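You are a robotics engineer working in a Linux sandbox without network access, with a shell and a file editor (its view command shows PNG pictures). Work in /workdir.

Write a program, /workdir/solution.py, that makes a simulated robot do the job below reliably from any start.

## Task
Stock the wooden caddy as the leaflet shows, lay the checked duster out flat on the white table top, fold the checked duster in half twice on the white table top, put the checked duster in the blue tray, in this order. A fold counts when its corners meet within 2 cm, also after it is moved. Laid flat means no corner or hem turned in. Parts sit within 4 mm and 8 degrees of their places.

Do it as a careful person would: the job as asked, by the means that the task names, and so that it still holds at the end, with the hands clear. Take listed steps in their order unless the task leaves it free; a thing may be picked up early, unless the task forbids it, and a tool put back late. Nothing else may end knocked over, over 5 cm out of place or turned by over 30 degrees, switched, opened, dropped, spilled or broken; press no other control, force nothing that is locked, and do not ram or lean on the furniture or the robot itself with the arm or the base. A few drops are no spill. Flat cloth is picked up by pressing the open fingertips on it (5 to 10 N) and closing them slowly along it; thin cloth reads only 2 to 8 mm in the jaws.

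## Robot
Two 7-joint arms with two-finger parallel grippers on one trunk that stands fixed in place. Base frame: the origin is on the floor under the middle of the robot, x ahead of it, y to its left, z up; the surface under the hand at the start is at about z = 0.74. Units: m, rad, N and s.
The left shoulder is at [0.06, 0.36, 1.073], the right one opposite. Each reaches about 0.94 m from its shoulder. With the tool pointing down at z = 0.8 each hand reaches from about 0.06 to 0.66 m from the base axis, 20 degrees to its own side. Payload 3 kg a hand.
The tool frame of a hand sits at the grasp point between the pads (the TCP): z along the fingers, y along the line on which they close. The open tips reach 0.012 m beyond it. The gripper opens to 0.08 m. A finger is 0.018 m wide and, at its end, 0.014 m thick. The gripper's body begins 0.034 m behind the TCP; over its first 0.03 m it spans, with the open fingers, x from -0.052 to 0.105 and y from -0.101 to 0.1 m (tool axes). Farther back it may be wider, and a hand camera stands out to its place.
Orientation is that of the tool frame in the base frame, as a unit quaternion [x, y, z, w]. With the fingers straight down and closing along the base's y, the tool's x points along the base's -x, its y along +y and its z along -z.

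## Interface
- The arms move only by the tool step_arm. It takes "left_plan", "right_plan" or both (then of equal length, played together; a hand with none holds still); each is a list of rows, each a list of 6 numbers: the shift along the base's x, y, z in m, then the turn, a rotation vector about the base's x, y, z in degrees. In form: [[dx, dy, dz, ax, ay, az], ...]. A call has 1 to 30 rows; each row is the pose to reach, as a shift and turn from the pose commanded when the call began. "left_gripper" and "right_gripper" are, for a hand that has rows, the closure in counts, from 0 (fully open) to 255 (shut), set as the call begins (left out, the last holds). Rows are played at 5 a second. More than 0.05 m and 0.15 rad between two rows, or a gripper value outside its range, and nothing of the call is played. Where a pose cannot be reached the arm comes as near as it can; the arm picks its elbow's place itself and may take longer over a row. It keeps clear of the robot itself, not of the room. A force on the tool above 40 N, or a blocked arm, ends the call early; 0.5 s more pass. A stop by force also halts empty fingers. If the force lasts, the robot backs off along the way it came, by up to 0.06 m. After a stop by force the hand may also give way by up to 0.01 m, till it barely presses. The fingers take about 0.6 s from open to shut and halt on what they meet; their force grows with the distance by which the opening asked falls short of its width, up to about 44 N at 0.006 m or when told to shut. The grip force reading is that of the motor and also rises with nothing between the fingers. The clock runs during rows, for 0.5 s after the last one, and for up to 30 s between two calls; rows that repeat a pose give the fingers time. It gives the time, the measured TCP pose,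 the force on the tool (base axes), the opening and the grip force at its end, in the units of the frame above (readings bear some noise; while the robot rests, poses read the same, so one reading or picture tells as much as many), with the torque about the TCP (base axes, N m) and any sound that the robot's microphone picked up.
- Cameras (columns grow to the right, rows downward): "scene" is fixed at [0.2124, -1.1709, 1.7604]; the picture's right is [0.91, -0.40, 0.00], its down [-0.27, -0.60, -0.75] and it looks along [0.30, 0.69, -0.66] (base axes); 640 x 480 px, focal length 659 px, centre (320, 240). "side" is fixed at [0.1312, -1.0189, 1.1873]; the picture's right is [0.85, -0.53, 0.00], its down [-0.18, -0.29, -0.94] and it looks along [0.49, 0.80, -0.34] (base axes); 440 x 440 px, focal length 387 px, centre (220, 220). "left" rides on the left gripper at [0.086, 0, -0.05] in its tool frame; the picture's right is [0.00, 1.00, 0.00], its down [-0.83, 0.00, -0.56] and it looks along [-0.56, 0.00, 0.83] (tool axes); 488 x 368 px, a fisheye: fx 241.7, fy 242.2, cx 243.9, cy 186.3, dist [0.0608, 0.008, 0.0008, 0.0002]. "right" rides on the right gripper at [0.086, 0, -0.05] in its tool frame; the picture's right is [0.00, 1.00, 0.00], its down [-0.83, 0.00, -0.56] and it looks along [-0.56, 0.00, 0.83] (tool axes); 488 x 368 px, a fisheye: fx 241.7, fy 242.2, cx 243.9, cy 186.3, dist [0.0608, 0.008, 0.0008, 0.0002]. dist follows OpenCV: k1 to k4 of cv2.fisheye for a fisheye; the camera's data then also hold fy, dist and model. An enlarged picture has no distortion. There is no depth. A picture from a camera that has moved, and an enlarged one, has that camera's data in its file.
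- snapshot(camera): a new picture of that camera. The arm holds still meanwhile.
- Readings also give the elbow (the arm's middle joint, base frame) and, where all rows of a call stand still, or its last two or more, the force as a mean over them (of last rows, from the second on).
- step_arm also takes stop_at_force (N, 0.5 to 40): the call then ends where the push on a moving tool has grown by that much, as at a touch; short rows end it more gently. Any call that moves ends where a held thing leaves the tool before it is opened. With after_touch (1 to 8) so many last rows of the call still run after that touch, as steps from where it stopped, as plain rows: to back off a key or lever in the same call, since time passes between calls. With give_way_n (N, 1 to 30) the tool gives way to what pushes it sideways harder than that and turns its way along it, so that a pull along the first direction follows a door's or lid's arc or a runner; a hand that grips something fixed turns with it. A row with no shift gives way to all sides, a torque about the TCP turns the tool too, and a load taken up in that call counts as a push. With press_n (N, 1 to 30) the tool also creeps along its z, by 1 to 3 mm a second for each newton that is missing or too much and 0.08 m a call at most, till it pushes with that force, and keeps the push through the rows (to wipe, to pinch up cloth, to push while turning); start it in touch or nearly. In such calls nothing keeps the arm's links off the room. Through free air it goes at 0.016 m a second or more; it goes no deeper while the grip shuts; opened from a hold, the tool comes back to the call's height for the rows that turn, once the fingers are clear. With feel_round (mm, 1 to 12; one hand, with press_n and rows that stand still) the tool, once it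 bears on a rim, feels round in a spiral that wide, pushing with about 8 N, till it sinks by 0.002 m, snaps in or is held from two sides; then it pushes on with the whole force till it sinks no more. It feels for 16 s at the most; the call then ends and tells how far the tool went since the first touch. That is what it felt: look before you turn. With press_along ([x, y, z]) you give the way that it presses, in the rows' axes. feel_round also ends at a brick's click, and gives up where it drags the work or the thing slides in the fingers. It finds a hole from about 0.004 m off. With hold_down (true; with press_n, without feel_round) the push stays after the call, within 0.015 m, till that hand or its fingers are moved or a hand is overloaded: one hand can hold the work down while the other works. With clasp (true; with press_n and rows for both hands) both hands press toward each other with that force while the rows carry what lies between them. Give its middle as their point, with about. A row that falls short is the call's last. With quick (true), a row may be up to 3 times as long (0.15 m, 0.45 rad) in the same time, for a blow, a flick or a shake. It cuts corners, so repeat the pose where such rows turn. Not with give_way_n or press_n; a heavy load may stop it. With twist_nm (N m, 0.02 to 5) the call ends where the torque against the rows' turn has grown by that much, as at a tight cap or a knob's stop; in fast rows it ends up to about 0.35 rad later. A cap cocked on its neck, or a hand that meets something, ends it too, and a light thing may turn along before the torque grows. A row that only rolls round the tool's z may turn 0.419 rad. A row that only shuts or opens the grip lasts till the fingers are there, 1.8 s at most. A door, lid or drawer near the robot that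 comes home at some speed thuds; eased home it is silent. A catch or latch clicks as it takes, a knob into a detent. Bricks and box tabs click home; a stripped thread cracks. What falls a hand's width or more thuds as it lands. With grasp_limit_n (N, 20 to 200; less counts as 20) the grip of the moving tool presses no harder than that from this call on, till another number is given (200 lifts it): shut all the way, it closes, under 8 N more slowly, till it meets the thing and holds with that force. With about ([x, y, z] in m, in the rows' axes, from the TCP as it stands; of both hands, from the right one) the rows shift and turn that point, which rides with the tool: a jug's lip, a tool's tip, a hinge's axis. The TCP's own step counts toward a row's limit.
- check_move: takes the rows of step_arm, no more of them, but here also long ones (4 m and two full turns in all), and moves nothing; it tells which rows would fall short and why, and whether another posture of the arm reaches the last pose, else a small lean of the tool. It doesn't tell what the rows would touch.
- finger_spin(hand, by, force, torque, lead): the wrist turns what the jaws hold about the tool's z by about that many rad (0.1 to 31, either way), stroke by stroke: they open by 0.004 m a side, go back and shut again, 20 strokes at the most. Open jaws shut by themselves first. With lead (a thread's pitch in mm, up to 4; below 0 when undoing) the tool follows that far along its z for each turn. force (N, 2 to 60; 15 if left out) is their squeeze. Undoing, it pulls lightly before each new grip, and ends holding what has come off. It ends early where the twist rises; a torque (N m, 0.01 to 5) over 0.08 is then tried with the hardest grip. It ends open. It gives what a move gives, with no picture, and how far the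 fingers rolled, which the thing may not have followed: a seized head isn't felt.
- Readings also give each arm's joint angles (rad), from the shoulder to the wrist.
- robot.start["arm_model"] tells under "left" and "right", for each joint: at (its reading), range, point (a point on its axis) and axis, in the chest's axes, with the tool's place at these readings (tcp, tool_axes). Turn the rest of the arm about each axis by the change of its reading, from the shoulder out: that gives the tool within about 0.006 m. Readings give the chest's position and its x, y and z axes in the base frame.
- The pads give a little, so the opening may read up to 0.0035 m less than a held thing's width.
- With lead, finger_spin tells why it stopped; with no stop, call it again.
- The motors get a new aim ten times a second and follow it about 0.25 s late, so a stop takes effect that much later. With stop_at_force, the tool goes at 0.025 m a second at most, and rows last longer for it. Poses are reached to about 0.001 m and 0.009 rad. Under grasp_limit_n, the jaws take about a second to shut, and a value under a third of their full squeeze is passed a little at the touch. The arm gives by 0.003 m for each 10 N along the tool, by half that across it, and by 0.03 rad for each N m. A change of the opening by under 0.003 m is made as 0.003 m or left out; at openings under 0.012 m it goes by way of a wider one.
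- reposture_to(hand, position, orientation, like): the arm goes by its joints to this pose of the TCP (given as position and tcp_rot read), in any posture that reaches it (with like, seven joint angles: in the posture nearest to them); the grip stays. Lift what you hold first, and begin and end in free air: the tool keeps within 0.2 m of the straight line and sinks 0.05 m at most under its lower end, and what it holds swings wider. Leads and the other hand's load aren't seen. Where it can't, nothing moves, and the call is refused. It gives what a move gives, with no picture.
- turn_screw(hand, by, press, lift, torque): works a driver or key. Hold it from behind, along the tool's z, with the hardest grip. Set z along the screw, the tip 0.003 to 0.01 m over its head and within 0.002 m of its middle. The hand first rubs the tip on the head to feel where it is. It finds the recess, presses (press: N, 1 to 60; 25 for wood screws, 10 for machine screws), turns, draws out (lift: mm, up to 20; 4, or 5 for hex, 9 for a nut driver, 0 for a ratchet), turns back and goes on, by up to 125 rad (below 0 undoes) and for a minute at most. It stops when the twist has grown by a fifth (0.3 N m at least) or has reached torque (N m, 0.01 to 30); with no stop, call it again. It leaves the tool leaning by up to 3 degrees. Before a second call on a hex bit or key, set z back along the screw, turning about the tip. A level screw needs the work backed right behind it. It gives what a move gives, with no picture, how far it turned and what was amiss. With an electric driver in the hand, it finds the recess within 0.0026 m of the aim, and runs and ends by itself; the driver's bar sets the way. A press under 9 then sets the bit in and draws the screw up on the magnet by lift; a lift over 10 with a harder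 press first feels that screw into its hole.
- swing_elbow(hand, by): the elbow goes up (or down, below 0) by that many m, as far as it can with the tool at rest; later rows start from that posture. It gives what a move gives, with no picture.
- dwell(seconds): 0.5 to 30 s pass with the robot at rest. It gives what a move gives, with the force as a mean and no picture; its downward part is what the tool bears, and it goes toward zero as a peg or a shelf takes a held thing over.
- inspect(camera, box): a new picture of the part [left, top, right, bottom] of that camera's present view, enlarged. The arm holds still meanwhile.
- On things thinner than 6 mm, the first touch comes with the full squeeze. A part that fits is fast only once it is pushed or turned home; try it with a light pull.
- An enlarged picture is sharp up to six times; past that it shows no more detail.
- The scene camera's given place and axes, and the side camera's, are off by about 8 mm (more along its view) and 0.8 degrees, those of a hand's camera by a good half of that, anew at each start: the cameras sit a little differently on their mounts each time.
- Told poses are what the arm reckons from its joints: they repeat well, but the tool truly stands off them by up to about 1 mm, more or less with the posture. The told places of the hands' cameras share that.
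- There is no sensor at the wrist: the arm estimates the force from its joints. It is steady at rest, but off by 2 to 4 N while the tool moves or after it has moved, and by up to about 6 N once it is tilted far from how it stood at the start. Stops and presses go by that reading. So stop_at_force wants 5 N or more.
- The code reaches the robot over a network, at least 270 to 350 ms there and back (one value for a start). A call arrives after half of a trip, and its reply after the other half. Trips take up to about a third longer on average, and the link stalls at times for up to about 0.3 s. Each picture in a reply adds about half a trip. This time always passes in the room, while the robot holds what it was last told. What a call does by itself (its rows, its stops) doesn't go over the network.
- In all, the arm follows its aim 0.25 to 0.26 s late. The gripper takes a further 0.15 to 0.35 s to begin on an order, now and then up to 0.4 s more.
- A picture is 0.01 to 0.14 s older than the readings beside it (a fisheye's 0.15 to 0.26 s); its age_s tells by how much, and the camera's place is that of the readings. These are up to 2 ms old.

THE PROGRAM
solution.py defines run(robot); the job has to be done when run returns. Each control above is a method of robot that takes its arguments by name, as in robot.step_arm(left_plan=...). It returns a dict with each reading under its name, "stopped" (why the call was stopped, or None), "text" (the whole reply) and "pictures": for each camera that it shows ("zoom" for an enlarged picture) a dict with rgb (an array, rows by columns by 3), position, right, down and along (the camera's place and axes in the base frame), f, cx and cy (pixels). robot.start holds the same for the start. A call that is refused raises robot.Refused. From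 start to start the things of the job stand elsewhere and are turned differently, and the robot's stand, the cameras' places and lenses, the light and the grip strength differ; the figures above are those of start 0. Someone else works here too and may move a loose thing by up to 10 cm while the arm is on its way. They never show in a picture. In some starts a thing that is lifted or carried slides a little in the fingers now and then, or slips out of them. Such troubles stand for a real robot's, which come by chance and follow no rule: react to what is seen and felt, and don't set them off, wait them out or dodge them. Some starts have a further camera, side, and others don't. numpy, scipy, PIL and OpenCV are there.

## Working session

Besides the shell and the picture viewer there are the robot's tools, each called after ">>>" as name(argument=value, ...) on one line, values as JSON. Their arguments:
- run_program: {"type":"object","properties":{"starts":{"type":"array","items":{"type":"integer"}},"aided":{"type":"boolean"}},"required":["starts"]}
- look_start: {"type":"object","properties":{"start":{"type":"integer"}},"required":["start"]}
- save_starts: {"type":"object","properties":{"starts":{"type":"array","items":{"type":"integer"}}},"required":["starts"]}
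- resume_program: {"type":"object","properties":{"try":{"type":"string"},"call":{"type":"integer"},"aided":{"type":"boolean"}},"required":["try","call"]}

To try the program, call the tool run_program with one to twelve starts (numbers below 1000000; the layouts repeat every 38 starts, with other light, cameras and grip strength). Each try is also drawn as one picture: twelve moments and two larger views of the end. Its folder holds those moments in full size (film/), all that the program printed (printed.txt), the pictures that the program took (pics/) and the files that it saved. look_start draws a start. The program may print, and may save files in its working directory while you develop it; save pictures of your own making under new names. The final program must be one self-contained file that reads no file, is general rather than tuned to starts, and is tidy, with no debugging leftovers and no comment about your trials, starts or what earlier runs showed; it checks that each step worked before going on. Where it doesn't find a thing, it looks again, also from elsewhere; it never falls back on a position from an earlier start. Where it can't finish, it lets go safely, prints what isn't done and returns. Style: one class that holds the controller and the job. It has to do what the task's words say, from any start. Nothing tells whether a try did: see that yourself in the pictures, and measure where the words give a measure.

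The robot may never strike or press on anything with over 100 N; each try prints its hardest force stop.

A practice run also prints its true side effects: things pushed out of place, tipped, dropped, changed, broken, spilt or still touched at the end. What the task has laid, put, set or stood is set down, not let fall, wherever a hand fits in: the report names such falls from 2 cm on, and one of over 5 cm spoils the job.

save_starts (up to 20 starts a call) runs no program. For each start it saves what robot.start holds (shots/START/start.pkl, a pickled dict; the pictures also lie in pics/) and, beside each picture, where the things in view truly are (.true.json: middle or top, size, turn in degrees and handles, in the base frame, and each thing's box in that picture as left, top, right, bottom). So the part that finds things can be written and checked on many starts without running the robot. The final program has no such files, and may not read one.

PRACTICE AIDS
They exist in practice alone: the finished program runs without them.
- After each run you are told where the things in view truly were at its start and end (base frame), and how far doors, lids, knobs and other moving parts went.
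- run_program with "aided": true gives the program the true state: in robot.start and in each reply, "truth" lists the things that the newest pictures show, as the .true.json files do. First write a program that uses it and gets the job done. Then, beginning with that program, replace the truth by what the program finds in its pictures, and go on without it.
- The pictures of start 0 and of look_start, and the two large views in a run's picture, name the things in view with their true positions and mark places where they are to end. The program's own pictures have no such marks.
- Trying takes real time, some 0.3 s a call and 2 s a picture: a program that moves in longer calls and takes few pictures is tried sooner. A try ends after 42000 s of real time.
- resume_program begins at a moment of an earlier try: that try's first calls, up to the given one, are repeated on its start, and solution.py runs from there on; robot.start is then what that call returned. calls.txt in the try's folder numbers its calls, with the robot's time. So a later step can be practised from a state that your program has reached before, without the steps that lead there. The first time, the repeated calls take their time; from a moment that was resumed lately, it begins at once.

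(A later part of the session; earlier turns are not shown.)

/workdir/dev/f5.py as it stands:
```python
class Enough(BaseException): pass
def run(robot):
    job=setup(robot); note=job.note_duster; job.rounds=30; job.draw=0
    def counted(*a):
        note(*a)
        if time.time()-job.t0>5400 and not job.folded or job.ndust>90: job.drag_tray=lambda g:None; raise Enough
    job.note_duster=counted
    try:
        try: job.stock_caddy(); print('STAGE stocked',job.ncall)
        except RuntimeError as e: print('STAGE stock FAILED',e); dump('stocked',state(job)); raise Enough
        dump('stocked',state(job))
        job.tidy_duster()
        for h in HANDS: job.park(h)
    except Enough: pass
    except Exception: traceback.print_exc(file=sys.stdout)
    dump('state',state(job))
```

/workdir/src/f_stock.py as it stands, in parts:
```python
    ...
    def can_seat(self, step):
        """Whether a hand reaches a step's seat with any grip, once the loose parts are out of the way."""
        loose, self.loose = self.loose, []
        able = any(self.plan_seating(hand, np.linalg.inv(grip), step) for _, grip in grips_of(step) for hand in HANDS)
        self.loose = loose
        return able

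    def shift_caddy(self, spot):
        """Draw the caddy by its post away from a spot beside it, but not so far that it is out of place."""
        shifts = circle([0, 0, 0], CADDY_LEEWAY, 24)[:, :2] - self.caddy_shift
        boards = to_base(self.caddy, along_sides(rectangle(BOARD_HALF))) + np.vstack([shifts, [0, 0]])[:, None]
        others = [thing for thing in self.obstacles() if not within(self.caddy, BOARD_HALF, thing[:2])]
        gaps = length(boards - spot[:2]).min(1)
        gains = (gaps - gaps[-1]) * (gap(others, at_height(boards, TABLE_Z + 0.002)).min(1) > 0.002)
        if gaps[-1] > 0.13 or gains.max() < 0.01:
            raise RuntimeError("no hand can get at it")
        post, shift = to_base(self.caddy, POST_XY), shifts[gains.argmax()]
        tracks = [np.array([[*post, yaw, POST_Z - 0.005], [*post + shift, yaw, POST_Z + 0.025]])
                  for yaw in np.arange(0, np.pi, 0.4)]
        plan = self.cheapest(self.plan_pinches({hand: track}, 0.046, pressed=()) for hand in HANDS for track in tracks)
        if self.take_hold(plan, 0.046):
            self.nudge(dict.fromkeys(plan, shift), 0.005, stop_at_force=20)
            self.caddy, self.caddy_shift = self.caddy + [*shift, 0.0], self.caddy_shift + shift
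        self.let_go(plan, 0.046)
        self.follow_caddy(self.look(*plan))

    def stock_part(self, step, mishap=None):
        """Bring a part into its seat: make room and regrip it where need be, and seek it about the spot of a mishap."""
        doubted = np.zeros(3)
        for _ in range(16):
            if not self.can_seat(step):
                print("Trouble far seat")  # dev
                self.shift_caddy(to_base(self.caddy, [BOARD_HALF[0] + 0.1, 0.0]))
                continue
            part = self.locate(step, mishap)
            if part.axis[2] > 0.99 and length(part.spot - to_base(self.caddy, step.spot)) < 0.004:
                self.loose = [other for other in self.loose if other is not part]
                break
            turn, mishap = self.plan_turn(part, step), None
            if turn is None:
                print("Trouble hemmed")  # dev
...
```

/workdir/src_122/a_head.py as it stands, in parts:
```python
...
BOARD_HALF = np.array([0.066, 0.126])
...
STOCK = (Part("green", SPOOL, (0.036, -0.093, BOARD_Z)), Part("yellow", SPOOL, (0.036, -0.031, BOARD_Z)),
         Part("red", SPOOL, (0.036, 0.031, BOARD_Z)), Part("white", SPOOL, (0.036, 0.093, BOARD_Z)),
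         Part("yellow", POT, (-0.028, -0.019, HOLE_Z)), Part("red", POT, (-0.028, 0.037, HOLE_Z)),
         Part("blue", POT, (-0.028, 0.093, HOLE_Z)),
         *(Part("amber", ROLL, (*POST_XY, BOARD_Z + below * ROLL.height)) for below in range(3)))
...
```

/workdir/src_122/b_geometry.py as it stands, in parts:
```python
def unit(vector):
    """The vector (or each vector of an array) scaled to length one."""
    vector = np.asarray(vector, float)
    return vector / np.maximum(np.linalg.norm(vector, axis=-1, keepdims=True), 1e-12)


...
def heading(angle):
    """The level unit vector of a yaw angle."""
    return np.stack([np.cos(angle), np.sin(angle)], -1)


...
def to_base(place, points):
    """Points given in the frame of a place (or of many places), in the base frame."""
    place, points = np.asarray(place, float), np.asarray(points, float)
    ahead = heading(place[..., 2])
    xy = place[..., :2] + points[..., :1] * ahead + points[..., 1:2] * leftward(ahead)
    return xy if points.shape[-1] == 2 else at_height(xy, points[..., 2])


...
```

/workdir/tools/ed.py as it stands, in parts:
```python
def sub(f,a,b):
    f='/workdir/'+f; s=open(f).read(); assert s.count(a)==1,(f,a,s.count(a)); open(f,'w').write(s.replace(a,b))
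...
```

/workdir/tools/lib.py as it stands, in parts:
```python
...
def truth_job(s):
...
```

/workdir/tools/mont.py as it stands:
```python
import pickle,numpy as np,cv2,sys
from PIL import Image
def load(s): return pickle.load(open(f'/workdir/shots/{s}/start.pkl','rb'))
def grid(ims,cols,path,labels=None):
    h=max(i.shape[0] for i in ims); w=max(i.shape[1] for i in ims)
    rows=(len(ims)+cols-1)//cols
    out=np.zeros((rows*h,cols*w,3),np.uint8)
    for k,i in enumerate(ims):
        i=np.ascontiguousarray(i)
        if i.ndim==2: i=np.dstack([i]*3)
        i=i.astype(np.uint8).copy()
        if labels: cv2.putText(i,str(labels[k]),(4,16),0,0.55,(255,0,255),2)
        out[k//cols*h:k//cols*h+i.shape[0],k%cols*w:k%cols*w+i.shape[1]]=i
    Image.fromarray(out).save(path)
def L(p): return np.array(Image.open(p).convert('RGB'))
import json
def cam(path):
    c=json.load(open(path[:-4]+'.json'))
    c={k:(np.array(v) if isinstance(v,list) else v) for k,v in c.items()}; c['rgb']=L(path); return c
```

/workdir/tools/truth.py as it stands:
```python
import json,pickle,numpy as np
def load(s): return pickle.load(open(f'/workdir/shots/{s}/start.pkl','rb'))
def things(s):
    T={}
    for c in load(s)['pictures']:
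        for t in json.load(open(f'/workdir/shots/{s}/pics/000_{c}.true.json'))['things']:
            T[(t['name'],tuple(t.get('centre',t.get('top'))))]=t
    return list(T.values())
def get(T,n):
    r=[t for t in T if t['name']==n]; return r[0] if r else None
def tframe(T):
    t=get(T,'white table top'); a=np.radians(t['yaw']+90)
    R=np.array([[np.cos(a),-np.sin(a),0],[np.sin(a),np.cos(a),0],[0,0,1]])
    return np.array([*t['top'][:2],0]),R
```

```bash
cd /workdir/tools && cat > t12.py <<'EOF'
from lib import *
j=truth_job(10); c=j.caddy.copy()
for a in range(120,270,15):
    j.caddy=c+[*0.04*heading(np.radians(a)),0]; r=''
    for k,step in enumerate(STOCK):
        j.seated=list(STOCK[:k]); r+=str(int(j.can_seat(step)))
    print(a,r)
EOF
timeout 550 python3 t12.py
```

```text
120 1110111111
135 1110111111
150 1111111111
165 1111111111
180 1111111111
195 1111111111
210 1111111111
225 1111111111
240 1111111111
255 1110111111
```

```bash
cd /workdir && python3 - <<'EOF'
exec(open('tools/ed.py').read())
sub('src/f_stock.py','self.shift_caddy(to_base(self.caddy, [BOARD_HALF[0] + 0.1, 0.0]))','self.shift_caddy(self.caddy[:2] + unit(self.caddy[:2]))')
sub('src/f_stock.py','if gaps[-1] > 0.13 or gains.max() < 0.01:','if gains.max() < 0.01:')
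sub('src/f_stock.py','away from a spot beside it, but','away from a spot, but')
sub('src/f_stock.py','raise RuntimeError("no hand can get at it")','raise RuntimeError("no hand can get at it or at its seat")')
EOF
tools/build.sh dev/hook.py dev/f5.py; cat tools/hist.py | head -40
```

```text
import sys,re
for r in sys.argv[1:]:
    out=''; lays={}
    for l in open(r+'/log.txt'):
        if l.startswith('  DUSTER'): out+=' | %s:%d'%(l.split()[1],100*float(l.split()[-1]))
        elif l.startswith('  taut'): out+='/%s'%l.split()[1][2:4]
        elif l.startswith('  lay'): lays[re.search(r'\[.*\]',l)[0]]=l.split()[-3][:2]
        elif l.startswith('  flat True'): out+='F'
        elif l.startswith('  act'): m=re.search(r'\[.*\]',l); out+=' '+l.split()[1]+(lays.get(m[0],'?') if m else '')
        elif l.startswith('Trouble'): out+=' !'+('reach' if 'reach' in l else 'fing' if 'fingers' in l else 'force' if 'force' in l else l.split()[-1])
        elif l.startswith('  crumpled'): out+=' cr'
        elif l.startswith('Traceback'): out+=' CRASH'
        elif l.startswith('  FOLD'): out+=' ['+l.split('| e')[-1].strip()+']'
        elif l.startswith('STAGE stowed') or l.startswith('STAGE home'): out+=' %s %.0f'%(l.split()[1],1000*float(l.split()[2]))
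    print(r[5:],out)
```

>>> run_program(starts=[352,318,319,320,321,322,323,324,325,326,327,328], aided=true)

```text
start 352: the program ran to its end; ended at 2594 s after 1099 calls; force stops 0; side effects: none; picture: runs/123_start352/film.png
truly, at the start (base frame, m): wooden caddy middle [0.83, -0.1, 0.78], turned -134.0 degrees; white sleeving spool middle [0.765, 0.083, 0.762], turned 51.0 degrees; red sleeving spool middle [0.724, 0.218, 0.762], turned 40.0 degrees; yellow sleeving spool middle [0.597, -0.059, 0.762], turned -56.0 degrees; green sleeving spool middle [0.474, -0.097, 0.762], turned 92.0 degrees; blue terminal pot middle [0.529, -0.273, 0.764], turned -146.0 degrees; red terminal pot middle [0.691, 0.046, 0.764], turned 38.0 degrees; yellow terminal pot middle [0.707, -0.045, 0.764], turned 95.0 degrees; amber tape roll middle [0.793, 0.157, 0.749], turned -72.0 degrees; amber tape roll middle [0.664, -0.238, 0.749], turned -149.0 degrees; amber tape roll middle [0.886, 0.109, 0.749], turned 126.0 degrees; checked duster middle [0.615, -0.437, 0.766], its own corners [[0.547, -0.33, 0.741], [0.611, -0.415, 0.741], [0.693, -0.525, 0.741], [0.583, -0.409, 0.799]], 15% lying open; tray top [0.376, -0.81, 0.744], turned -110.0 degrees
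truly, at the end (base frame, m): wooden caddy middle [0.79, -0.092, 0.78], turned -135.0 degrees; white sleeving spool middle [0.881, -0.053, 0.78], turned 70.0 degrees; red sleeving spool middle [0.839, -0.097, 0.78], turned -110.0 degrees; yellow sleeving spool middle [0.794, -0.14, 0.78], turned -46.0 degrees; green sleeving spool middle [0.749, -0.183, 0.78], turned 60.0 degrees; blue terminal pot middle [0.837, -0.007, 0.77], turned -126.0 degrees; red terminal pot middle [0.797, -0.046, 0.77], turned 28.0 degrees; yellow terminal pot middle [0.758, -0.085, 0.77], turned 125.0 degrees; amber tape roll middle [0.707, -0.132, 0.786], turned -101.0 degrees; amber tape roll middle [0.704, -0.131, 0.767], turned -131.0 degrees; amber tape roll middle [0.707, -0.132, 0.805], turned 106.0 degrees; checked duster middle [0.588, -0.548, 0.751], its own corners [[0.599, -0.802, 0.745], [0.551, -0.545, 0.749], [0.578, -0.32, 0.746], [0.55, -0.51, 0.741]], 35% lying open; white table top top [0.64, -0.465, 0.74], turned -123.0 degrees; tray top [0.375, -0.81, 0.744], turned -109.0 degrees; blue tray middle [0.375, -0.81, 0.757], turned -109.0 degrees

start 318: the program ran to its end; ended at 1269 s after 567 calls; force stops 0; side effects: none; picture: runs/123_start318/film.png
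truly, at the start (base frame, m): wooden caddy middle [0.781, 0.224, 0.78], turned -101.0 degrees; white sleeving spool middle [0.574, 0.294, 0.762], turned -117.0 degrees; red sleeving spool middle [0.468, 0.152, 0.762], turned 75.0 degrees; yellow sleeving spool middle [0.578, 0.055, 0.762], turned 77.0 degrees; green sleeving spool middle [0.53, 0.412, 0.762], turned -64.0 degrees; blue terminal pot middle [0.558, 0.143, 0.764], turned -159.0 degrees; red terminal pot middle [0.531, -0.019, 0.764], turned -60.0 degrees; yellow terminal pot middle [0.878, 0.414, 0.764], turned -123.0 degrees; amber tape roll middle [0.605, 0.484, 0.749], turned 124.0 degrees; amber tape roll middle [0.661, 0.338, 0.749], turned -13.0 degrees; amber tape roll middle [0.769, 0.417, 0.749], turned 35.0 degrees; checked duster middle [0.631, -0.223, 0.764], its own corners [[0.521, -0.155, 0.747], [0.616, -0.206, 0.741], [0.76, -0.275, 0.744], [0.588, -0.316, 0.741]], 20% lying open; white table top top [0.693, -0.188, 0.74], turned -103.0 degrees; tray top [0.563, -0.63, 0.744], turned -94.0 degrees
truly, at the end (base frame, m): wooden caddy middle [0.784, 0.218, 0.78], turned -104.0 degrees; white sleeving spool middle [0.84, 0.299, 0.78], turned -120.0 degrees; red sleeving spool middle [0.825, 0.239, 0.78], turned 82.0 degrees; yellow sleeving spool middle [0.812, 0.179, 0.78], turned 166.0 degrees; green sleeving spool middle [0.796, 0.121, 0.78], turned -108.0 degrees; blue terminal pot middle [0.779, 0.314, 0.77], turned -149.0 degrees; red terminal pot middle [0.766, 0.26, 0.77], turned -50.0 degrees; yellow terminal pot middle [0.751, 0.207, 0.77], turned 167.0 degrees; amber tape roll middle [0.731, 0.139, 0.805], turned 74.0 degrees; amber tape roll middle [0.73, 0.141,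 0.767], turned -23.0 degrees; amber tape roll middle [0.731, 0.139, 0.786], turned 15.0 degrees; checked duster middle [0.567, -0.627, 0.748], its own corners [[0.489, -0.724, 0.747], [0.489, -0.724, 0.749], [0.489, -0.723, 0.751], [0.491, -0.722, 0.745]], 26% lying open; white table top top [0.693, -0.188, 0.74], turned -103.0 degrees; tray top [0.561, -0.63, 0.744], turned -93.0 degrees; blue tray middle [0.561, -0.63, 0.757], turned -93.0 degrees

start 319: the program ran to its end; ended at 2719 s after 1122 calls; force stops 0; side effects: none; picture: runs/123_start319/film.png
truly, at the start (base frame, m): wooden caddy middle [0.777, 0.279, 0.78], turned -88.0 degrees; white sleeving spool middle [0.548, 0.418, 0.762], turned -81.0 degrees; red sleeving spool middle [0.787, 0.451, 0.762], turned 175.0 degrees; yellow sleeving spool middle [0.55, 0.18, 0.762], turned -99.0 degrees; green sleeving spool middle [0.62, 0.136, 0.762], turned 66.0 degrees; blue terminal pot middle [0.607, 0.062, 0.764], turned -100.0 degrees; red terminal pot middle [0.65, 0.507, 0.764], turned 156.0 degrees; yellow terminal pot middle [0.855, 0.549, 0.764], turned 161.0 degrees; amber tape roll middle [0.544, 0.496, 0.749], turned -112.0 degrees; amber tape roll middle [0.55, 0.594, 0.749], turned 39.0 degrees; amber tape roll middle [0.662, 0.588, 0.749], turned -119.0 degrees; checked duster middle [0.746, -0.091, 0.768], its own corners [[0.636, -0.023, 0.744], [0.735, -0.092, 0.741], [0.855, -0.147, 0.741], [0.706, -0.148, 0.741]], 16% lying open; white table top top [0.798, -0.04, 0.74], turned -93.0 degrees; tray top [0.672, -0.352, 0.744], turned -92.0 degrees; blue tray middle [0.672, -0.352, 0.757], turned -92.0 degrees
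truly, at the end (base frame, m): wooden caddy middle [0.78, 0.277, 0.78], turned -91.0 degrees; white sleeving spool middle [0.818, 0.368, 0.78], turned -95.0 degrees; red sleeving spool middle [0.816, 0.308, 0.78], turned 161.0 degrees; yellow sleeving spool middle [0.815, 0.245, 0.78], turned -143.0 degrees; green sleeving spool middle [0.813, 0.184, 0.78], turned 73.0 degrees; blue terminal pot middle [0.754, 0.37, 0.77], turned -90.0 degrees; red terminal pot middle [0.752, 0.314, 0.77], turned 124.0 degrees; yellow terminal pot middle [0.752, 0.258, 0.77], turned 87.0 degrees; amber tape roll middle [0.747, 0.189, 0.767], turned -142.0 degrees; amber tape roll middle [0.746, 0.188, 0.805], turned -1.0 degrees; amber tape roll middle [0.746, 0.188, 0.786], turned -159.0 degrees; checked duster middle [0.67, -0.351, 0.748], its own corners [[0.585, -0.445, 0.746], [0.585, -0.444, 0.748], [0.589, -0.441, 0.75], [0.59, -0.446, 0.745]], 26% lying open; white table top top [0.798, -0.04, 0.74], turned -93.0 degrees; tray top [0.67, -0.347, 0.744], turned -92.0 degrees

start 320: the program ran to its end; ended at 1422 s after 632 calls; force stops 0; side effects: none; picture: runs/123_start320/film.png
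truly, at the start (base frame, m): wooden caddy middle [0.713, 0.239, 0.78], turned 77.0 degrees; white sleeving spool middle [0.611, 0.403, 0.762], turned -20.0 degrees; red sleeving spool middle [0.843, 0.4, 0.762], turned -123.0 degrees; yellow sleeving spool middle [0.432, 0.109, 0.762], turned 113.0 degrees; green sleeving spool middle [0.558, 0.105, 0.762], turned 83.0 degrees; blue terminal pot middle [0.499, 0.164, 0.764], turned 135.0 degrees; red terminal pot middle [0.534, 0.441, 0.764], turned -155.0 degrees; yellow terminal pot middle [0.759, 0.426, 0.764], turned 148.0 degrees; amber tape roll middle [0.529, 0.253, 0.749], turned -143.0 degrees; amber tape roll middle [0.591, 0.508, 0.749], turned 160.0 degrees; amber tape roll middle [0.665, 0.467, 0.749], turned 57.0 degrees; checked duster middle [0.519, -0.216, 0.765], its own corners [[0.47, -0.096, 0.747], [0.518, -0.191, 0.741], [0.597, -0.27, 0.744], [0.429, -0.238, 0.744]], 20% lying open; white table top top [0.661, -0.183, 0.74], turned -104.0 degrees; tray top [0.477, -0.5, 0.744], turned -106.0 degrees
truly, at the end (base frame, m): wooden caddy middle [0.713, 0.237, 0.78], turned 78.0 degrees; white sleeving spool middle [0.658, 0.154, 0.78], turned -40.0 degrees; red sleeving spool middle [0.671, 0.214, 0.78], turned -122.0 degrees; yellow sleeving spool middle [0.685, 0.275, 0.78], turned 174.0 degrees; green sleeving spool middle [0.697, 0.336, 0.78], turned 133.0 degrees; blue terminal pot middle [0.72, 0.14, 0.77], turned 55.0 degrees; red terminal pot middle [0.732, 0.196, 0.77], turned -155.0 degrees; yellow terminal pot middle [0.744, 0.25, 0.77], turned 135.0 degrees; amber tape roll middle [0.761, 0.316, 0.767], turned -132.0 degrees; amber tape roll middle [0.761, 0.316, 0.805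], turned 110.0 degrees; amber tape roll middle [0.764, 0.317, 0.786], turned 38.0 degrees; checked duster middle [0.48, -0.501, 0.748], its own corners [[0.377, -0.575, 0.748], [0.38, -0.572, 0.745], [0.385, -0.578, 0.745], [0.381, -0.576, 0.752]], 26% lying open; white table top top [0.661, -0.183, 0.74], turned -104.0 degrees; tray top [0.479, -0.498, 0.744], turned -105.0 degrees; blue tray middle [0.479, -0.498, 0.757], turned -105.0 degrees

start 321: the program ran to its end; ended at 1297 s after 576 calls; force stops 0; side effects: none; picture: runs/123_start321/film.png
truly, at the start (base frame, m): wooden caddy middle [0.697, 0.322, 0.78], turned -75.0 degrees; white sleeving spool middle [0.536, 0.16, 0.762], turned -108.0 degrees; red sleeving spool middle [0.419, 0.481, 0.762], turned -75.0 degrees; yellow sleeving spool middle [0.538, 0.421, 0.762], turned 108.0 degrees; green sleeving spool middle [0.484, 0.279, 0.762], turned 148.0 degrees; blue terminal pot middle [0.582, 0.065, 0.764], turned -82.0 degrees; red terminal pot middle [0.541, 0.518, 0.764], turned 95.0 degrees; yellow terminal pot middle [0.739, 0.512, 0.764], turned 54.0 degrees; amber tape roll middle [0.446, 0.154, 0.749], turned 91.0 degrees; amber tape roll middle [0.379, 0.239, 0.749], turned -118.0 degrees; amber tape roll middle [0.635, 0.513, 0.749], turned -126.0 degrees; checked duster middle [0.59, -0.043, 0.768], its own corners [[0.465, -0.028, 0.741], [0.558, -0.05, 0.741], [0.713, -0.076, 0.742], [0.533, -0.078, 0.761]], 16% lying open; white table top top [0.746, -0.03, 0.74], turned -85.0 degrees; tray top [0.726, -0.383, 0.744], turned -104.0 degrees
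truly, at the end (base frame, m): wooden caddy middle [0.701, 0.322, 0.78], turned -79.0 degrees; white sleeving spool middle [0.719, 0.419, 0.78], turned -81.0 degrees; red sleeving spool middle [0.73, 0.358, 0.78], turned -98.0 degrees; yellow sleeving spool middle [0.741, 0.298, 0.78], turned 155.0 degrees; green sleeving spool middle [0.753, 0.238, 0.78], turned 144.0 degrees; blue terminal pot middle [0.657, 0.408, 0.77], turned -93.0 degrees; red terminal pot middle [0.667, 0.352, 0.77], turned -16.0 degrees; yellow terminal pot middle [0.677, 0.298, 0.77], turned 24.0 degrees; amber tape roll middle [0.687, 0.228, 0.767], turned 111.0 degrees; amber tape roll middle [0.686, 0.228, 0.786], turned -108.0 degrees; amber tape roll middle [0.687, 0.228, 0.805], turned -156.0 degrees; checked duster middle [0.73, -0.387, 0.748], its own corners [[0.63, -0.46, 0.75], [0.633, -0.463, 0.747], [0.633, -0.464, 0.745], [0.634, -0.464, 0.751]], 26% lying open; white table top top [0.746, -0.03, 0.74], turned -85.0 degrees; tray top [0.725, -0.384, 0.744], turned -103.0 degrees

start 322: the program ran to its end; ended at 1345 s after 589 calls; force stops 2, the hardest at 75 N; side effects: none; picture: runs/123_start322/film.png
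truly, at the start (base frame, m): wooden caddy middle [0.582, 0.304, 0.78], turned 89.0 degrees; white sleeving spool middle [0.368, 0.628, 0.762], turned -47.0 degrees; red sleeving spool middle [0.334, 0.444, 0.762], turned -61.0 degrees; yellow sleeving spool middle [0.372, 0.305, 0.762], turned -100.0 degrees; green sleeving spool middle [0.465, 0.138, 0.762], turned -118.0 degrees; blue terminal pot middle [0.375, 0.108, 0.764], turned 85.0 degrees; red terminal pot middle [0.437, 0.559, 0.764], turned 45.0 degrees; yellow terminal pot middle [0.535, 0.51, 0.764], turned -145.0 degrees; amber tape roll middle [0.338, 0.54, 0.749], turned -116.0 degrees; amber tape roll middle [0.446, 0.431, 0.749], turned 103.0 degrees; amber tape roll middle [0.562, 0.613, 0.749], turned -94.0 degrees; checked duster middle [0.598, 0.062, 0.766], its own corners [[0.503, 0.1, 0.747], [0.591, 0.065, 0.741], [0.72, 0.07, 0.741], [0.574, -0.033, 0.742]], 19% lying open; white table top top [0.669, 0.032, 0.74], turned -86.0 degrees; tray top [0.629, -0.36, 0.744], turned -100.0 degrees
truly, at the end (base frame, m): wooden caddy middle [0.582, 0.306, 0.78], turned 90.0 degrees; white sleeving spool middle [0.546, 0.213, 0.78], turned 102.0 degrees; red sleeving spool middle [0.546, 0.275, 0.78], turned -70.0 degrees; yellow sleeving spool middle [0.546, 0.338, 0.78], turned -69.0 degrees; green sleeving spool middle [0.546, 0.4, 0.78], turned -77.0 degrees; blue terminal pot middle [0.61, 0.213, 0.77], turned 115.0 degrees; red terminal pot middle [0.61, 0.269, 0.77], turned 5.0 degrees; yellow terminal pot middle [0.61, 0.325, 0.77], turned -76.0 degrees; amber tape roll middle [0.613, 0.395, 0.786], turned -145.0 degrees; amber tape roll middle [0.613, 0.394, 0.767], turned 93.0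 degrees; amber tape roll middle [0.613, 0.395, 0.805], turned -115.0 degrees; checked duster middle [0.639, -0.37, 0.748], its own corners [[0.546, -0.454, 0.752], [0.545, -0.45, 0.746], [0.545, -0.452, 0.745], [0.552, -0.456, 0.753]], 26% lying open; white table top top [0.669, 0.032, 0.74], turned -86.0 degrees; tray top [0.628, -0.366, 0.744], turned -101.0 degrees

start 323: the program ran to its end; ended at 3221 s after 1384 calls; force stops 0; side effects: none; picture: runs/123_start323/film.png
truly, at the start (base frame, m): wooden caddy middle [0.649, 0.294, 0.78], turned -70.0 degrees; white sleeving spool middle [0.325, 0.57, 0.762], turned -113.0 degrees; red sleeving spool middle [0.481, 0.516, 0.762], turned -131.0 degrees; yellow sleeving spool middle [0.523, 0.145, 0.762], turned 12.0 degrees; green sleeving spool middle [0.37, 0.363, 0.762], turned -136.0 degrees; blue terminal pot middle [0.622, 0.49, 0.764], turned -106.0 degrees; red terminal pot middle [0.503, 0.038, 0.764], turned 35.0 degrees; yellow terminal pot middle [0.709, 0.566, 0.764], turned -168.0 degrees; amber tape roll middle [0.399, 0.476, 0.749], turned -63.0 degrees; amber tape roll middle [0.483, 0.401, 0.749], turned 34.0 degrees; amber tape roll middle [0.58, 0.612, 0.749], turned 24.0 degrees; checked duster middle [0.697, 0.031, 0.766], its own corners [[0.566, 0.029, 0.752], [0.695, 0.033, 0.741], [0.796, 0.018, 0.741], [0.636, -0.039, 0.746]], 17% lying open; white table top top [0.752, 0.035, 0.74], turned -78.0 degrees; tray top [0.757, -0.388, 0.744], turned -60.0 degrees; blue tray middle [0.757, -0.388, 0.757], turned -60.0 degrees
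truly, at the end (base frame, m): wooden caddy middle [0.653, 0.291, 0.78], turned -75.0 degrees; white sleeving spool middle [0.664, 0.389, 0.78], turned -6.0 degrees; red sleeving spool middle [0.679, 0.329, 0.78], turned -155.0 degrees; yellow sleeving spool middle [0.695, 0.271, 0.78], turned 71.0 degrees; green sleeving spool middle [0.711, 0.212, 0.78], turned -149.0 degrees; blue terminal pot middle [0.602, 0.373, 0.77], turned 129.0 degrees; red terminal pot middle [0.617, 0.319, 0.77], turned 45.0 degrees; yellow terminal pot middle [0.63, 0.266, 0.77], turned -176.0 degrees; amber tape roll middle [0.646, 0.198, 0.786], turned -146.0 degrees; amber tape roll middle [0.645, 0.199, 0.767], turned 14.0 degrees; amber tape roll middle [0.646, 0.198, 0.805], turned -96.0 degrees; checked duster middle [0.765, -0.386, 0.748], its own corners [[0.756, -0.51, 0.745], [0.759, -0.508, 0.755], [0.757, -0.512, 0.754], [0.753, -0.508, 0.752]], 26% lying open; white table top top [0.752, 0.035, 0.74], turned -78.0 degrees; tray top [0.762, -0.388, 0.744], turned -61.0 degrees

start 324: the program ran to its end; ended at 1592 s after 704 calls; force stops 0; side effects: none; picture: runs/123_start324/film.png
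truly, at the start (base frame, m): wooden caddy middle [0.609, 0.328, 0.78], turned -82.0 degrees; white sleeving spool middle [0.353, 0.588, 0.762], turned -102.0 degrees; red sleeving spool middle [0.316, 0.334, 0.762], turned -40.0 degrees; yellow sleeving spool middle [0.381, 0.405, 0.762], turned -83.0 degrees; green sleeving spool middle [0.478, 0.266, 0.762], turned -59.0 degrees; blue terminal pot middle [0.569, 0.145, 0.764], turned -135.0 degrees; red terminal pot middle [0.498, 0.508, 0.764], turned 35.0 degrees; yellow terminal pot middle [0.647, 0.573, 0.764], turned 140.0 degrees; amber tape roll middle [0.466, 0.42, 0.749], turned -86.0 degrees; amber tape roll middle [0.396, 0.147, 0.749], turned 26.0 degrees; amber tape roll middle [0.486, 0.582, 0.749], turned 87.0 degrees; checked duster middle [0.544, -0.08, 0.766], its own corners [[0.456, -0.014, 0.741], [0.537, -0.074, 0.741], [0.644, -0.141, 0.743], [0.486, -0.14, 0.745]], 19% lying open; white table top top [0.669, -0.027, 0.74], turned -87.0 degrees; tray top [0.543, -0.353, 0.744], turned -76.0 degrees; caddy leaflet middle [0.844, 0.382, 0.873], turned -87.0 degrees; blue tray middle [0.543, -0.353, 0.757], turned -76.0 degrees
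truly, at the end (base frame, m): wooden caddy middle [0.609, 0.327, 0.78], turned -82.0 degrees; white sleeving spool middle [0.632, 0.423, 0.78], turned -122.0 degrees; red sleeving spool middle [0.639, 0.362, 0.78], turned -70.0 degrees; yellow sleeving spool middle [0.648, 0.302, 0.78], turned -154.0 degrees; green sleeving spool middle [0.657, 0.24, 0.78], turned -58.0 degrees; blue terminal pot middle [0.568, 0.416, 0.77], turned 155.0 degrees; red terminal pot middle [0.577, 0.36, 0.77], turned 95.0 degrees; yellow terminal pot middle [0.585, 0.304, 0.77], turned 19.0 degrees; amber tape roll middle [0.589, 0.235, 0.786], turned -106.0 degrees; amber tape roll middle [0.589, 0.236, 0.767], turned 55.0 degrees; amber tape roll middle [0.589, 0.234, 0.805], turned 47.0 degrees; checked duster middle [0.549, -0.353, 0.748], its own corners [[0.494, -0.463, 0.753], [0.499, -0.467, 0.745], [0.49, -0.462, 0.746], [0.49, -0.462, 0.752]], 27% lying open; white table top top [0.669, -0.027, 0.74], turned -87.0 degrees; tray top [0.543, -0.355, 0.744], turned -76.0 degrees; blue tray middle [0.543, -0.355, 0.757], turned -76.0 degrees

start 325: the program ran to its end; ended at 571 s after 303 calls; force stops 0; side effects: none; picture: runs/123_start325/film.png
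truly, at the start (base frame, m): wooden caddy middle [0.695, 0.33, 0.78], turned 84.0 degrees; white sleeving spool middle [0.477, 0.39, 0.762], turned -118.0 degrees; red sleeving spool middle [0.714, 0.501, 0.762], turned -87.0 degrees; yellow sleeving spool middle [0.486, 0.148, 0.762], turned 51.0 degrees; green sleeving spool middle [0.605, 0.6, 0.762], turned -114.0 degrees; blue terminal pot middle [0.511, 0.268, 0.764], turned -28.0 degrees; red terminal pot middle [0.576, 0.328, 0.764], turned -178.0 degrees; yellow terminal pot middle [0.684, 0.598, 0.764], turned 148.0 degrees; amber tape roll middle [0.505, 0.606, 0.749], turned 68.0 degrees; amber tape roll middle [0.576, 0.474, 0.749], turned -96.0 degrees; amber tape roll middle [0.489, 0.483, 0.749], turned -113.0 degrees; checked duster middle [0.625, -0.117, 0.766], its own corners [[0.573, -0.009, 0.746], [0.63, -0.099, 0.741], [0.699, -0.173, 0.741], [0.544, -0.129, 0.741]], 18% lying open; white table top top [0.744, -0.028, 0.74], turned -93.0 degrees; tray top [0.694, -0.379, 0.744], turned -115.0 degrees
truly, at the end (base frame, m): wooden caddy middle [0.697, 0.337, 0.78], turned 80.0 degrees; white sleeving spool middle [0.646, 0.252, 0.78], turned -141.0 degrees; red sleeving spool middle [0.657, 0.313, 0.78], turned -111.0 degrees; yellow sleeving spool middle [0.668, 0.374, 0.78], turned 77.0 degrees; green sleeving spool middle [0.679, 0.434, 0.78], turned -148.0 degrees; blue terminal pot middle [0.708, 0.24, 0.77], turned -28.0 degrees; red terminal pot middle [0.718, 0.296, 0.77], turned 103.0 degrees; yellow terminal pot middle [0.728, 0.351, 0.77], turned 115.0 degrees; amber tape roll middle [0.743, 0.416, 0.805], turned -40.0 degrees; amber tape roll middle [0.743, 0.419, 0.767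], turned -105.0 degrees; amber tape roll middle [0.744, 0.419, 0.786], turned -132.0 degrees; checked duster middle [0.625, -0.117, 0.766], its own corners [[0.573, -0.009, 0.746], [0.63, -0.099, 0.741], [0.699, -0.173, 0.741], [0.544, -0.129, 0.741]], 18% lying open; white table top top [0.744, -0.028, 0.74], turned -93.0 degrees; tray top [0.694, -0.379, 0.744], turned -115.0 degrees; caddy leaflet middle [0.948, 0.351, 0.873], turned -93.0 degrees

start 326: the program ran to its end; ended at 1248 s after 577 calls; force stops 0; side effects: none; picture: runs/123_start326/film.png
truly, at the start (base frame, m): wooden caddy middle [0.819, 0.299, 0.78], turned -91.0 degrees; white sleeving spool middle [0.533, 0.357, 0.762], turned 161.0 degrees; red sleeving spool middle [0.636, 0.471, 0.762], turned -45.0 degrees; yellow sleeving spool middle [0.513, 0.031, 0.762], turned -21.0 degrees; green sleeving spool middle [0.647, 0.308, 0.762], turned 133.0 degrees; blue terminal pot middle [0.626, 0.239, 0.764], turned -56.0 degrees; red terminal pot middle [0.558, 0.283, 0.764], turned -86.0 degrees; yellow terminal pot middle [0.549, 0.558, 0.764], turned -88.0 degrees; amber tape roll middle [0.534, 0.458, 0.749], turned -122.0 degrees; amber tape roll middle [0.716, 0.55, 0.749], turned -1.0 degrees; amber tape roll middle [0.843, 0.496, 0.749], turned -134.0 degrees; checked duster middle [0.755, -0.139, 0.759], its own corners [[0.58, -0.146, 0.741], [0.741, -0.104, 0.741], [0.847, -0.116, 0.741], [0.726, -0.223, 0.749]], 27% lying open; white table top top [0.768, -0.101, 0.74], turned -96.0 degrees; tray top [0.613, -0.493, 0.744], turned -78.0 degrees
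truly, at the end (base frame, m): wooden caddy middle [0.821, 0.299, 0.78], turned -93.0 degrees; white sleeving spool middle [0.86, 0.389, 0.78], turned 157.0 degrees; red sleeving spool middle [0.857, 0.329, 0.78], turned -36.0 degrees; yellow sleeving spool middle [0.854, 0.267, 0.78], turned -22.0 degrees; green sleeving spool middle [0.853, 0.205, 0.78], turned 131.0 degrees; blue terminal pot middle [0.798, 0.393, 0.77], turned -135.0 degrees; red terminal pot middle [0.794, 0.337, 0.77], turned -5.0 degrees; yellow terminal pot middle [0.793, 0.281, 0.77], turned 161.0 degrees; amber tape roll middle [0.785, 0.212, 0.767], turned -142.0 degrees; amber tape roll middle [0.786, 0.213, 0.805], turned -31.0 degrees; amber tape roll middle [0.785, 0.213, 0.786], turned -54.0 degrees; checked duster middle [0.613, -0.494, 0.748], its own corners [[0.553, -0.603, 0.749], [0.558, -0.603, 0.747], [0.557, -0.605, 0.746], [0.555, -0.598, 0.753]], 26% lying open; white table top top [0.768, -0.101, 0.74], turned -96.0 degrees; tray top [0.613, -0.491, 0.744], turned -79.0 degrees; blue tray middle [0.613, -0.491, 0.757], turned -79.0 degrees

start 327: the program ran to its end; ended at 1567 s after 696 calls; force stops 1, the hardest at 58 N; side effects: none; picture: runs/123_start327/film.png
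truly, at the start (base frame, m): wooden caddy middle [0.681, 0.187, 0.78], turned 78.0 degrees; white sleeving spool middle [0.525, -0.052, 0.762], turned 163.0 degrees; red sleeving spool middle [0.483, 0.314, 0.762], turned 28.0 degrees; yellow sleeving spool middle [0.409, 0.045, 0.762], turned 73.0 degrees; green sleeving spool middle [0.527, 0.501, 0.762], turned 160.0 degrees; blue terminal pot middle [0.427, 0.181, 0.764], turned -21.0 degrees; red terminal pot middle [0.532, 0.025, 0.764], turned 123.0 degrees; yellow terminal pot middle [0.603, 0.436, 0.764], turned 53.0 degrees; amber tape roll middle [0.436, 0.447, 0.749], turned -86.0 degrees; amber tape roll middle [0.729, 0.46, 0.749], turned 176.0 degrees; amber tape roll middle [0.404, 0.358, 0.749], turned 58.0 degrees; checked duster middle [0.612, -0.214, 0.765], its own corners [[0.499, -0.144, 0.745], [0.589, -0.208, 0.741], [0.748, -0.229, 0.742], [0.554, -0.255, 0.747]], 17% lying open; white table top top [0.641, -0.15, 0.74], turned -97.0 degrees; tray top [0.452, -0.569, 0.744], turned -72.0 degrees; caddy leaflet middle [0.885, 0.146, 0.873], turned -94.0 degrees
truly, at the end (base frame, m): wooden caddy middle [0.681, 0.188, 0.78], turned 78.0 degrees; white sleeving spool middle [0.627, 0.105, 0.78], turned -177.0 degrees; red sleeving spool middle [0.639, 0.165, 0.78], turned 17.0 degrees; yellow sleeving spool middle [0.653, 0.225, 0.78], turned 103.0 degrees; green sleeving spool middle [0.664, 0.286, 0.78], turned 120.0 degrees; blue terminal pot middle [0.69, 0.091, 0.77], turned -102.0 degrees; red terminal pot middle [0.701, 0.145, 0.77], turned 153.0 degrees; yellow terminal pot middle [0.712, 0.201, 0.77], turned -35.0 degrees; amber tape roll middle [0.729, 0.268, 0.786],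 turned -105.0 degrees; amber tape roll middle [0.729, 0.268, 0.805], turned 156.0 degrees; amber tape roll middle [0.732, 0.266, 0.767], turned 38.0 degrees; checked duster middle [0.457, -0.576, 0.748], its own corners [[0.413, -0.694, 0.748], [0.41, -0.686, 0.746], [0.413, -0.69, 0.745], [0.415, -0.693, 0.75]], 27% lying open; white table top top [0.641, -0.15, 0.74], turned -97.0 degrees; tray top [0.451, -0.574, 0.744], turned -71.0 degrees; blue tray middle [0.451, -0.574, 0.757], turned -71.0 degrees

start 328: the program ran to its end; ended at 2349 s after 980 calls; force stops 0; side effects: none; picture: runs/123_start328/film.png
truly, at the start (base frame, m): wooden caddy middle [0.745, 0.238, 0.78], turned -104.0 degrees; white sleeving spool middle [0.6, 0.47, 0.762], turned -107.0 degrees; red sleeving spool middle [0.593, 0.397, 0.762], turned 97.0 degrees; yellow sleeving spool middle [0.497, 0.114, 0.762], turned -103.0 degrees; green sleeving spool middle [0.46, 0.035, 0.762], turned 131.0 degrees; blue terminal pot middle [0.507, 0.504, 0.764], turned 47.0 degrees; red terminal pot middle [0.538, 0.04, 0.764], turned -47.0 degrees; yellow terminal pot middle [0.776, 0.442, 0.764], turned -95.0 degrees; amber tape roll middle [0.479, 0.389, 0.749], turned 1.0 degrees; amber tape roll middle [0.604, 0.292, 0.749], turned -124.0 degrees; amber tape roll middle [0.705, 0.432, 0.749], turned -95.0 degrees; checked duster middle [0.607, -0.167, 0.765], its own corners [[0.497, -0.13, 0.753], [0.585, -0.153, 0.741], [0.707, -0.253, 0.742], [0.524, -0.167, 0.749]], 22% lying open; white table top top [0.66, -0.17, 0.74], turned -101.0 degrees; tray top [0.58, -0.446, 0.744], turned -89.0 degrees; blue tray middle [0.58, -0.446, 0.757], turned -89.0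 degrees
truly, at the end (base frame, m): wooden caddy middle [0.749, 0.235, 0.78], turned -108.0 degrees; white sleeving spool middle [0.811, 0.312, 0.78], turned -139.0 degrees; red sleeving spool middle [0.792, 0.253, 0.78], turned 84.0 degrees; yellow sleeving spool middle [0.773, 0.195, 0.78], turned -146.0 degrees; green sleeving spool middle [0.755, 0.136, 0.78], turned 136.0 degrees; blue terminal pot middle [0.751, 0.331, 0.77], turned -103.0 degrees; red terminal pot middle [0.734, 0.279, 0.77], turned -27.0 degrees; yellow terminal pot middle [0.716, 0.225, 0.77], turned 145.0 degrees; amber tape roll middle [0.691, 0.162, 0.786], turned -6.0 degrees; amber tape roll middle [0.692, 0.161, 0.767], turned -114.0 degrees; amber tape roll middle [0.692, 0.16, 0.805], turned 170.0 degrees; checked duster middle [0.399, -0.093, 0.728], its own corners [[0.316, 0.116, 0.681], [0.574, 0.068, 0.754], [0.49, -0.327, 0.748], [0.276, -0.265, 0.642]], 74% lying open; white table top top [0.66, -0.17, 0.74], turned -101.0 degrees; tray top [0.582, -0.444, 0.744], turned -89.0 degrees; blue tray middle [0.582, -0.444, 0.757], turned -89.0 degrees
```

```bash
cd /workdir && cp solution_122.py solution.py && python3 tools/hist.py runs/123* | cut -c1-1500; echo; tail -25 runs/123_start325/log.txt | cut -c1-220
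```

```text
123_start318  | 1:20 tr | 2:33 H1.0in/40 | 3:59 H2.9in/34 | 4:88 W2.5ou/31 | 5:76 sl | 6:100F | 7:100 | 8:100 | 9:100 | 10:99 | 11:51 | 12:51 | 13:51 | 14:51 | 15:27 | 16:27 | 17:27 | 18:26 | 19:26 | 20:26 | 21:27 | 22:26 | 23:26 stowed 7 home 6
123_start319  | 1:16 tr | 2:34 H1.2in/41 | 3:56 H1.3in/25 | 4:90 W2.8ou/25 | 5:87 sl | 6:100F | 7:100 | 8:100 | 9:99 | 10:51 | 11:51 | 12:51 | 13:26 | 14:26 | 15:26 | 16:26 | 17:27 | 18:27 !missed | 19:26 | 20:26 !missed | 21:26 | 22:26 !missed | 23:26 | 24:26 !missed !taken | 25:26 tr | 26:22 H2.1on !repinch/15 | 27:26 tr !repinch | 28:50 H0.8in/48 | 29:51 H0.8in/31 | 30:38 H1.2in/43 | 31:28 H1.1in/29 | 32:31 H1.4in/41 | 33:27 H1.2in !repinch/34 | 34:56 H2.5on/25 | 35:90 W3.1ou/34 | 36:83 sl | 37:98F | 38:98 | 39:98 | 40:98 | 41:98 | 42:51 | 43:51 | 44:51 | 45:26 | 46:26 | 47:26 | 48:26 | 49:27 | 50:27 | 51:26 | 52:26 stowed 7 home 7
123_start320  !one !fing | 1:20 tr | 2:45 H1.6in/19 | 3:78 W3.0ou/34 | 4:82 sl | 5:100F | 6:100 | 7:100 | 8:99 | 9:99 | 10:51 | 11:51 | 12:51 | 13:51 | 14:26 | 15:26 | 16:26 | 17:27 | 18:26 | 19:26 | 20:26 | 21:26 stowed 9 home 9
123_start321  | 1:16 H1.2in/25 | 2:40 H0.8in/33 | 3:43 H1.4in/17 | 4:90 W3.1ou/34 | 5:77 sl | 6:94 W3.3ou/25 | 7:83 sl | 8:100F | 9:100 | 10:100 | 11:100 | 12:51 | 13:51 | 14:51 | 15:51 | 16:26 | 17:26 | 18:26 | 19:26 | 20:27 | 21:27 | 22:26 | 23:26 stowed 7 home 7
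123_start322  | 1:19 tr | 2:21 H1.5in/17 | 3:80 W2.3ou/27 | 4:71 sl | 5:91 W2.8ou/32 | 6:77 sl | 7:100F | 8:100 | 9:100 | 10:100 | 11:100 | 12:100 | 13:52 | 14:52 | 15:52 | 16:51 | 17:26 | 18:26 | 19:26 | 20:26 | 21:27 | 22:27 | 23:26 | 24:26 stowed 12 home 12
123_start323  !one !fing !one | 1:17 tr | 2:30 H1.2in/30 | 3:76 W3.1ou/34 | 4:81 sl | 5:99 W3.5ou/35 | 6:77 sl | 7:98 W2.2ou/35 | 8:77 sl | 9:100 W3.2ou/25 | 10:88 sl | 11:100 W3.1ou/35 | 12:82 sl | 13:100 W3.1ou/25 | 14:88 sl | 15:100 W3.2ou/35 | 16:82 sl | 17:100F | 18:100 | 19:100 | 20:99 | 21:100 | 22:51 | 23:51 | 24:51 | 25:52 | 26:26 | 27:26 | 28:26 | 29:26 | 30:26 | 31:26 !missed | 32:26 | 33:27 !missed | 34:27 | 35:27 | 36:26 | 37:27 | 38:27 | 39:27 !belong | 40:27 tr | 41:20 H1.0in/24 | 42:20 tr | 43:38 H2.1in/17 | 44:77 W2.3ou !repinch/27 | 45:79 sl | 46:99F | 47:99 | 48:99 | 49:98 | 50:98 | 51:98 | 52:51 | 53:51 | 54:51 | 55:51 | 56:26 | 57:26 | 58:26 | 59:26 | 60:26 | 61:26 !missed | 62:26 | 63:26 | 64:26 | 65:26 stowed 11 home 11
123_start324  | 1:19 tr | 2:38 H1.2in/35 | 3:60 H2.2in/20 | 4:66 H2.0in/17 | 5:82 H2.3in/16 | 6:83 W1.8ou/25 | 7:77 sl | 8:90 W1.8ou/26 | 9:70 sl | 10:86 W2.3ou/22 | 11:88 sl | 12:100F | 13:100 | 14:100 !stopped | 15:100 | 16:100 | 17:51 | 18:51 | 19:51 | 20:51 | 21:26 | 22:26 | 23:26 | 24:27 | 25:27 | 26:27 !missed | 27:26 | 28:26 | 29:26 | 30:26 stowed 13 home 12
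123_start325  !one !one !place
123_start326  !fing | 1:27 H1.1in/29 | 2:75 W2.5ou/26 | 3:80 sl | 4:100F | 5:100 | 6:100 | 7:99 | 8:100 | 9:51 | 10:51 | 11:51 | 12:51 | 13:26 | 14:26 | 15:26 | 16:26 | 17:26 | 18:26 !missed | 19:26 | 20:26 | 21:26 | 22:26 stowed 11 home 10
123_start327  !fing | 1:17 H1.1on/33 | 2:46 H1.4on/16 | 3:69 H1.8on/28 | 4:84 W3.0ou/35 | 5:79 sl !stopped | 6:81 sl | 7:100 W3.8ou/35 | 8:74 sl | 9:100F | 10:100 | 11:100 | 12:94 | 13:94 | 14:94 !belong | 15:94 sl | 16:100F | 17:100 | 18:100 | 19:99 | 20:51 | 21:51 | 22:51 | 23:51 | 24:26 | 25:26 | 26:26 | 27:26 | 28:27 | 29:27 !0.597] | 30:26 | 31:26 stowed 10 home 9
123_start328  !one | 1:22 tr | 2:28 H1.3in/41 | 3:48 H1.0in/31 | 4:50 H1.0in/40 | 5:40 H1.1in/19 | 6:70 W2.7ou/24 | 7:76 sl | 8:93 W4.1ou/25 | 9:80 sl | 10:99 W3.2ou/35 | 11:76 sl | 12:99 W2.4ou/35 | 13:72 sl | 14:99 W3.3ou/25 | 15:86 sl | 16:99 W3.4ou/35 | 17:80 sl | 18:100 W3.2ou/25 | 19:82 sl | 20:99 W3.3ou/35 | 21:78 sl | 22:100 W2.1ou/24 | 23:86 sl | 24:97 W3.4ou/35 | 25:80 sl | 26:97 W3.2ou/25 | 27:84 sl | 28:99 W3.3ou/35 | 29:73 sl | 30:97 W2.6ou/34 | 31:80 sl | 32:100 W2.5ou/35 | 33:75 sl | 34:99 W2.7ou !repinch/25 | 35:79 sl | 36:99 W2.8ou/34 | 37:78 sl | 38:99 W3.4ou/25 | 39:88 sl | 40:98 W3.7ou/35 CRASH
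123_start352  !one !seat | 1:15 tr | 2:38 tr | 3:44 H1.2on/45 | 4:51 H1.2on/31 | 5:48 H1.1on/44 | 6:42 H1.0on !bare/44 | 7:37 H0.8on !bare/43 | 8:38 H1.0on !bare/44 | 9:39 H0.8on !bare/44 | 10:39 H0.9on !bare/43 | 11:39 H1.1on/33 | 12:35 H1.2on/43 | 13:23 H1.1on !bare/46 | 14:25 H1.5on/39 | 15:25 H1.3on !bare/43 | 16:24 tr | 17:33 H1.2on !bare/44 | 18:52 sl !bare | 19:52 sl !bare | 20:52 sl !bare | 21:52 H1.4on/46 | 22:51 tr | 23:42 tr | 24:32 tr | 25:40 H1.4on !bare/46 | 26:48 tr | 27:34 H1.5on !bare/43 | 28:47 H1.3on/46 | 29:43 H1.3on !bare/46 | 30:39 tr | 31:46 tr | 32:46 tr | 33:45 tr !repinch | 34:48 H1.3on/44 | 35:51 tr | 36:37 H1.2on/30 | 37:40 H1.6on !bare/46 | 38:27 tr | 39:27 H1.0on !bare/46 | 40:36 tr !bare CRASH

#280 524.0/613 repo  l n0 p[0.6002, 0.2005, 1.0374] f[0.2, -0.4, 0.3] w0.08 dq 0.00 
#281 524.0/614 snap left  
#282 527.1/615 repo  l n0 p[0.6137, 0.4607, 1.0369] f[0.5, 0.1, 0.6] w0.08 dq 0.01 
#283 527.1/616 snap left  
#284 532.4/621 repo  l n0 p[0.357, 0.5029, 1.0399] f[-0.1, -0.3, 0.4] w0.08 dq 0.02 
#285 535.1/623 repo  r n0 p[0.6283, -0.4606, 1.0377] f[1.0, -1.2, -1.4] w0.08 dq 0.06 
#286 535.1/624 snap right  
#287 538.4/625 repo  r n0 p[0.6444, -0.1326, 1.0375] f[-0.4, -0.2, -1.5] w0.08 dq 0.01 
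#288 538.4/626 snap right  
#289 542.6/629 repo  r n0 p[0.3326, -0.5461, 1.04] f[-0.1, -0.5, -1.6] w0.08 dq 0.02 
#290 546.4/631 repo  l n0 p[0.6578, 0.1391, 1.0376] f[1.1, -0.2, 0.3] w0.08 dq 0.01 
#291 546.4/632 snap left  
#292 549.5/634 repo  l n0 p[0.6703, 0.3963, 1.0381] f[0.4, 0.4, 2.0] w0.08 dq 0.01 
#293 549.5/635 snap left  
#294 555.6/640 repo  l n0 p[0.357, 0.5032, 1.0403] f[-0.3, -0.7, 1.1] w0.08 dq 0.01 
#295 557.8/642 repo  r n0 p[0.5085, -0.4544, 1.0376] f[0.3, -1.1, -2.2] w0.08 dq 0.02 
#296 557.8/643 snap right  
#297 561.3/645 repo  r n0 p[0.5238, -0.1268, 1.0378] f[0.8, -0.8, -2.0] w0.08 dq 0.31 
#298 561.3/646 snap right  
#299 564.2/647 repo  r n0 p[0.3326, -0.548, 1.0405] f[-0.5, -1.3, -0.2] w0.08 dq 0.02 
#300 567.5/649 repo  l n0 p[0.5378, 0.1457, 1.0381] f[1.0, 0.5, 0.6] w0.08 dq 0.10 
#301 567.5/650 snap left  
#302 570.6/652 repo  l n0 p[0.5502, 0.4034, 1.0377] f[0.9, 0.3, 0.8] w0.08 dq 0.11 
#303 570.6/653 snap left  
STAGE stock FAILED the amber tape roll: it was not found
```

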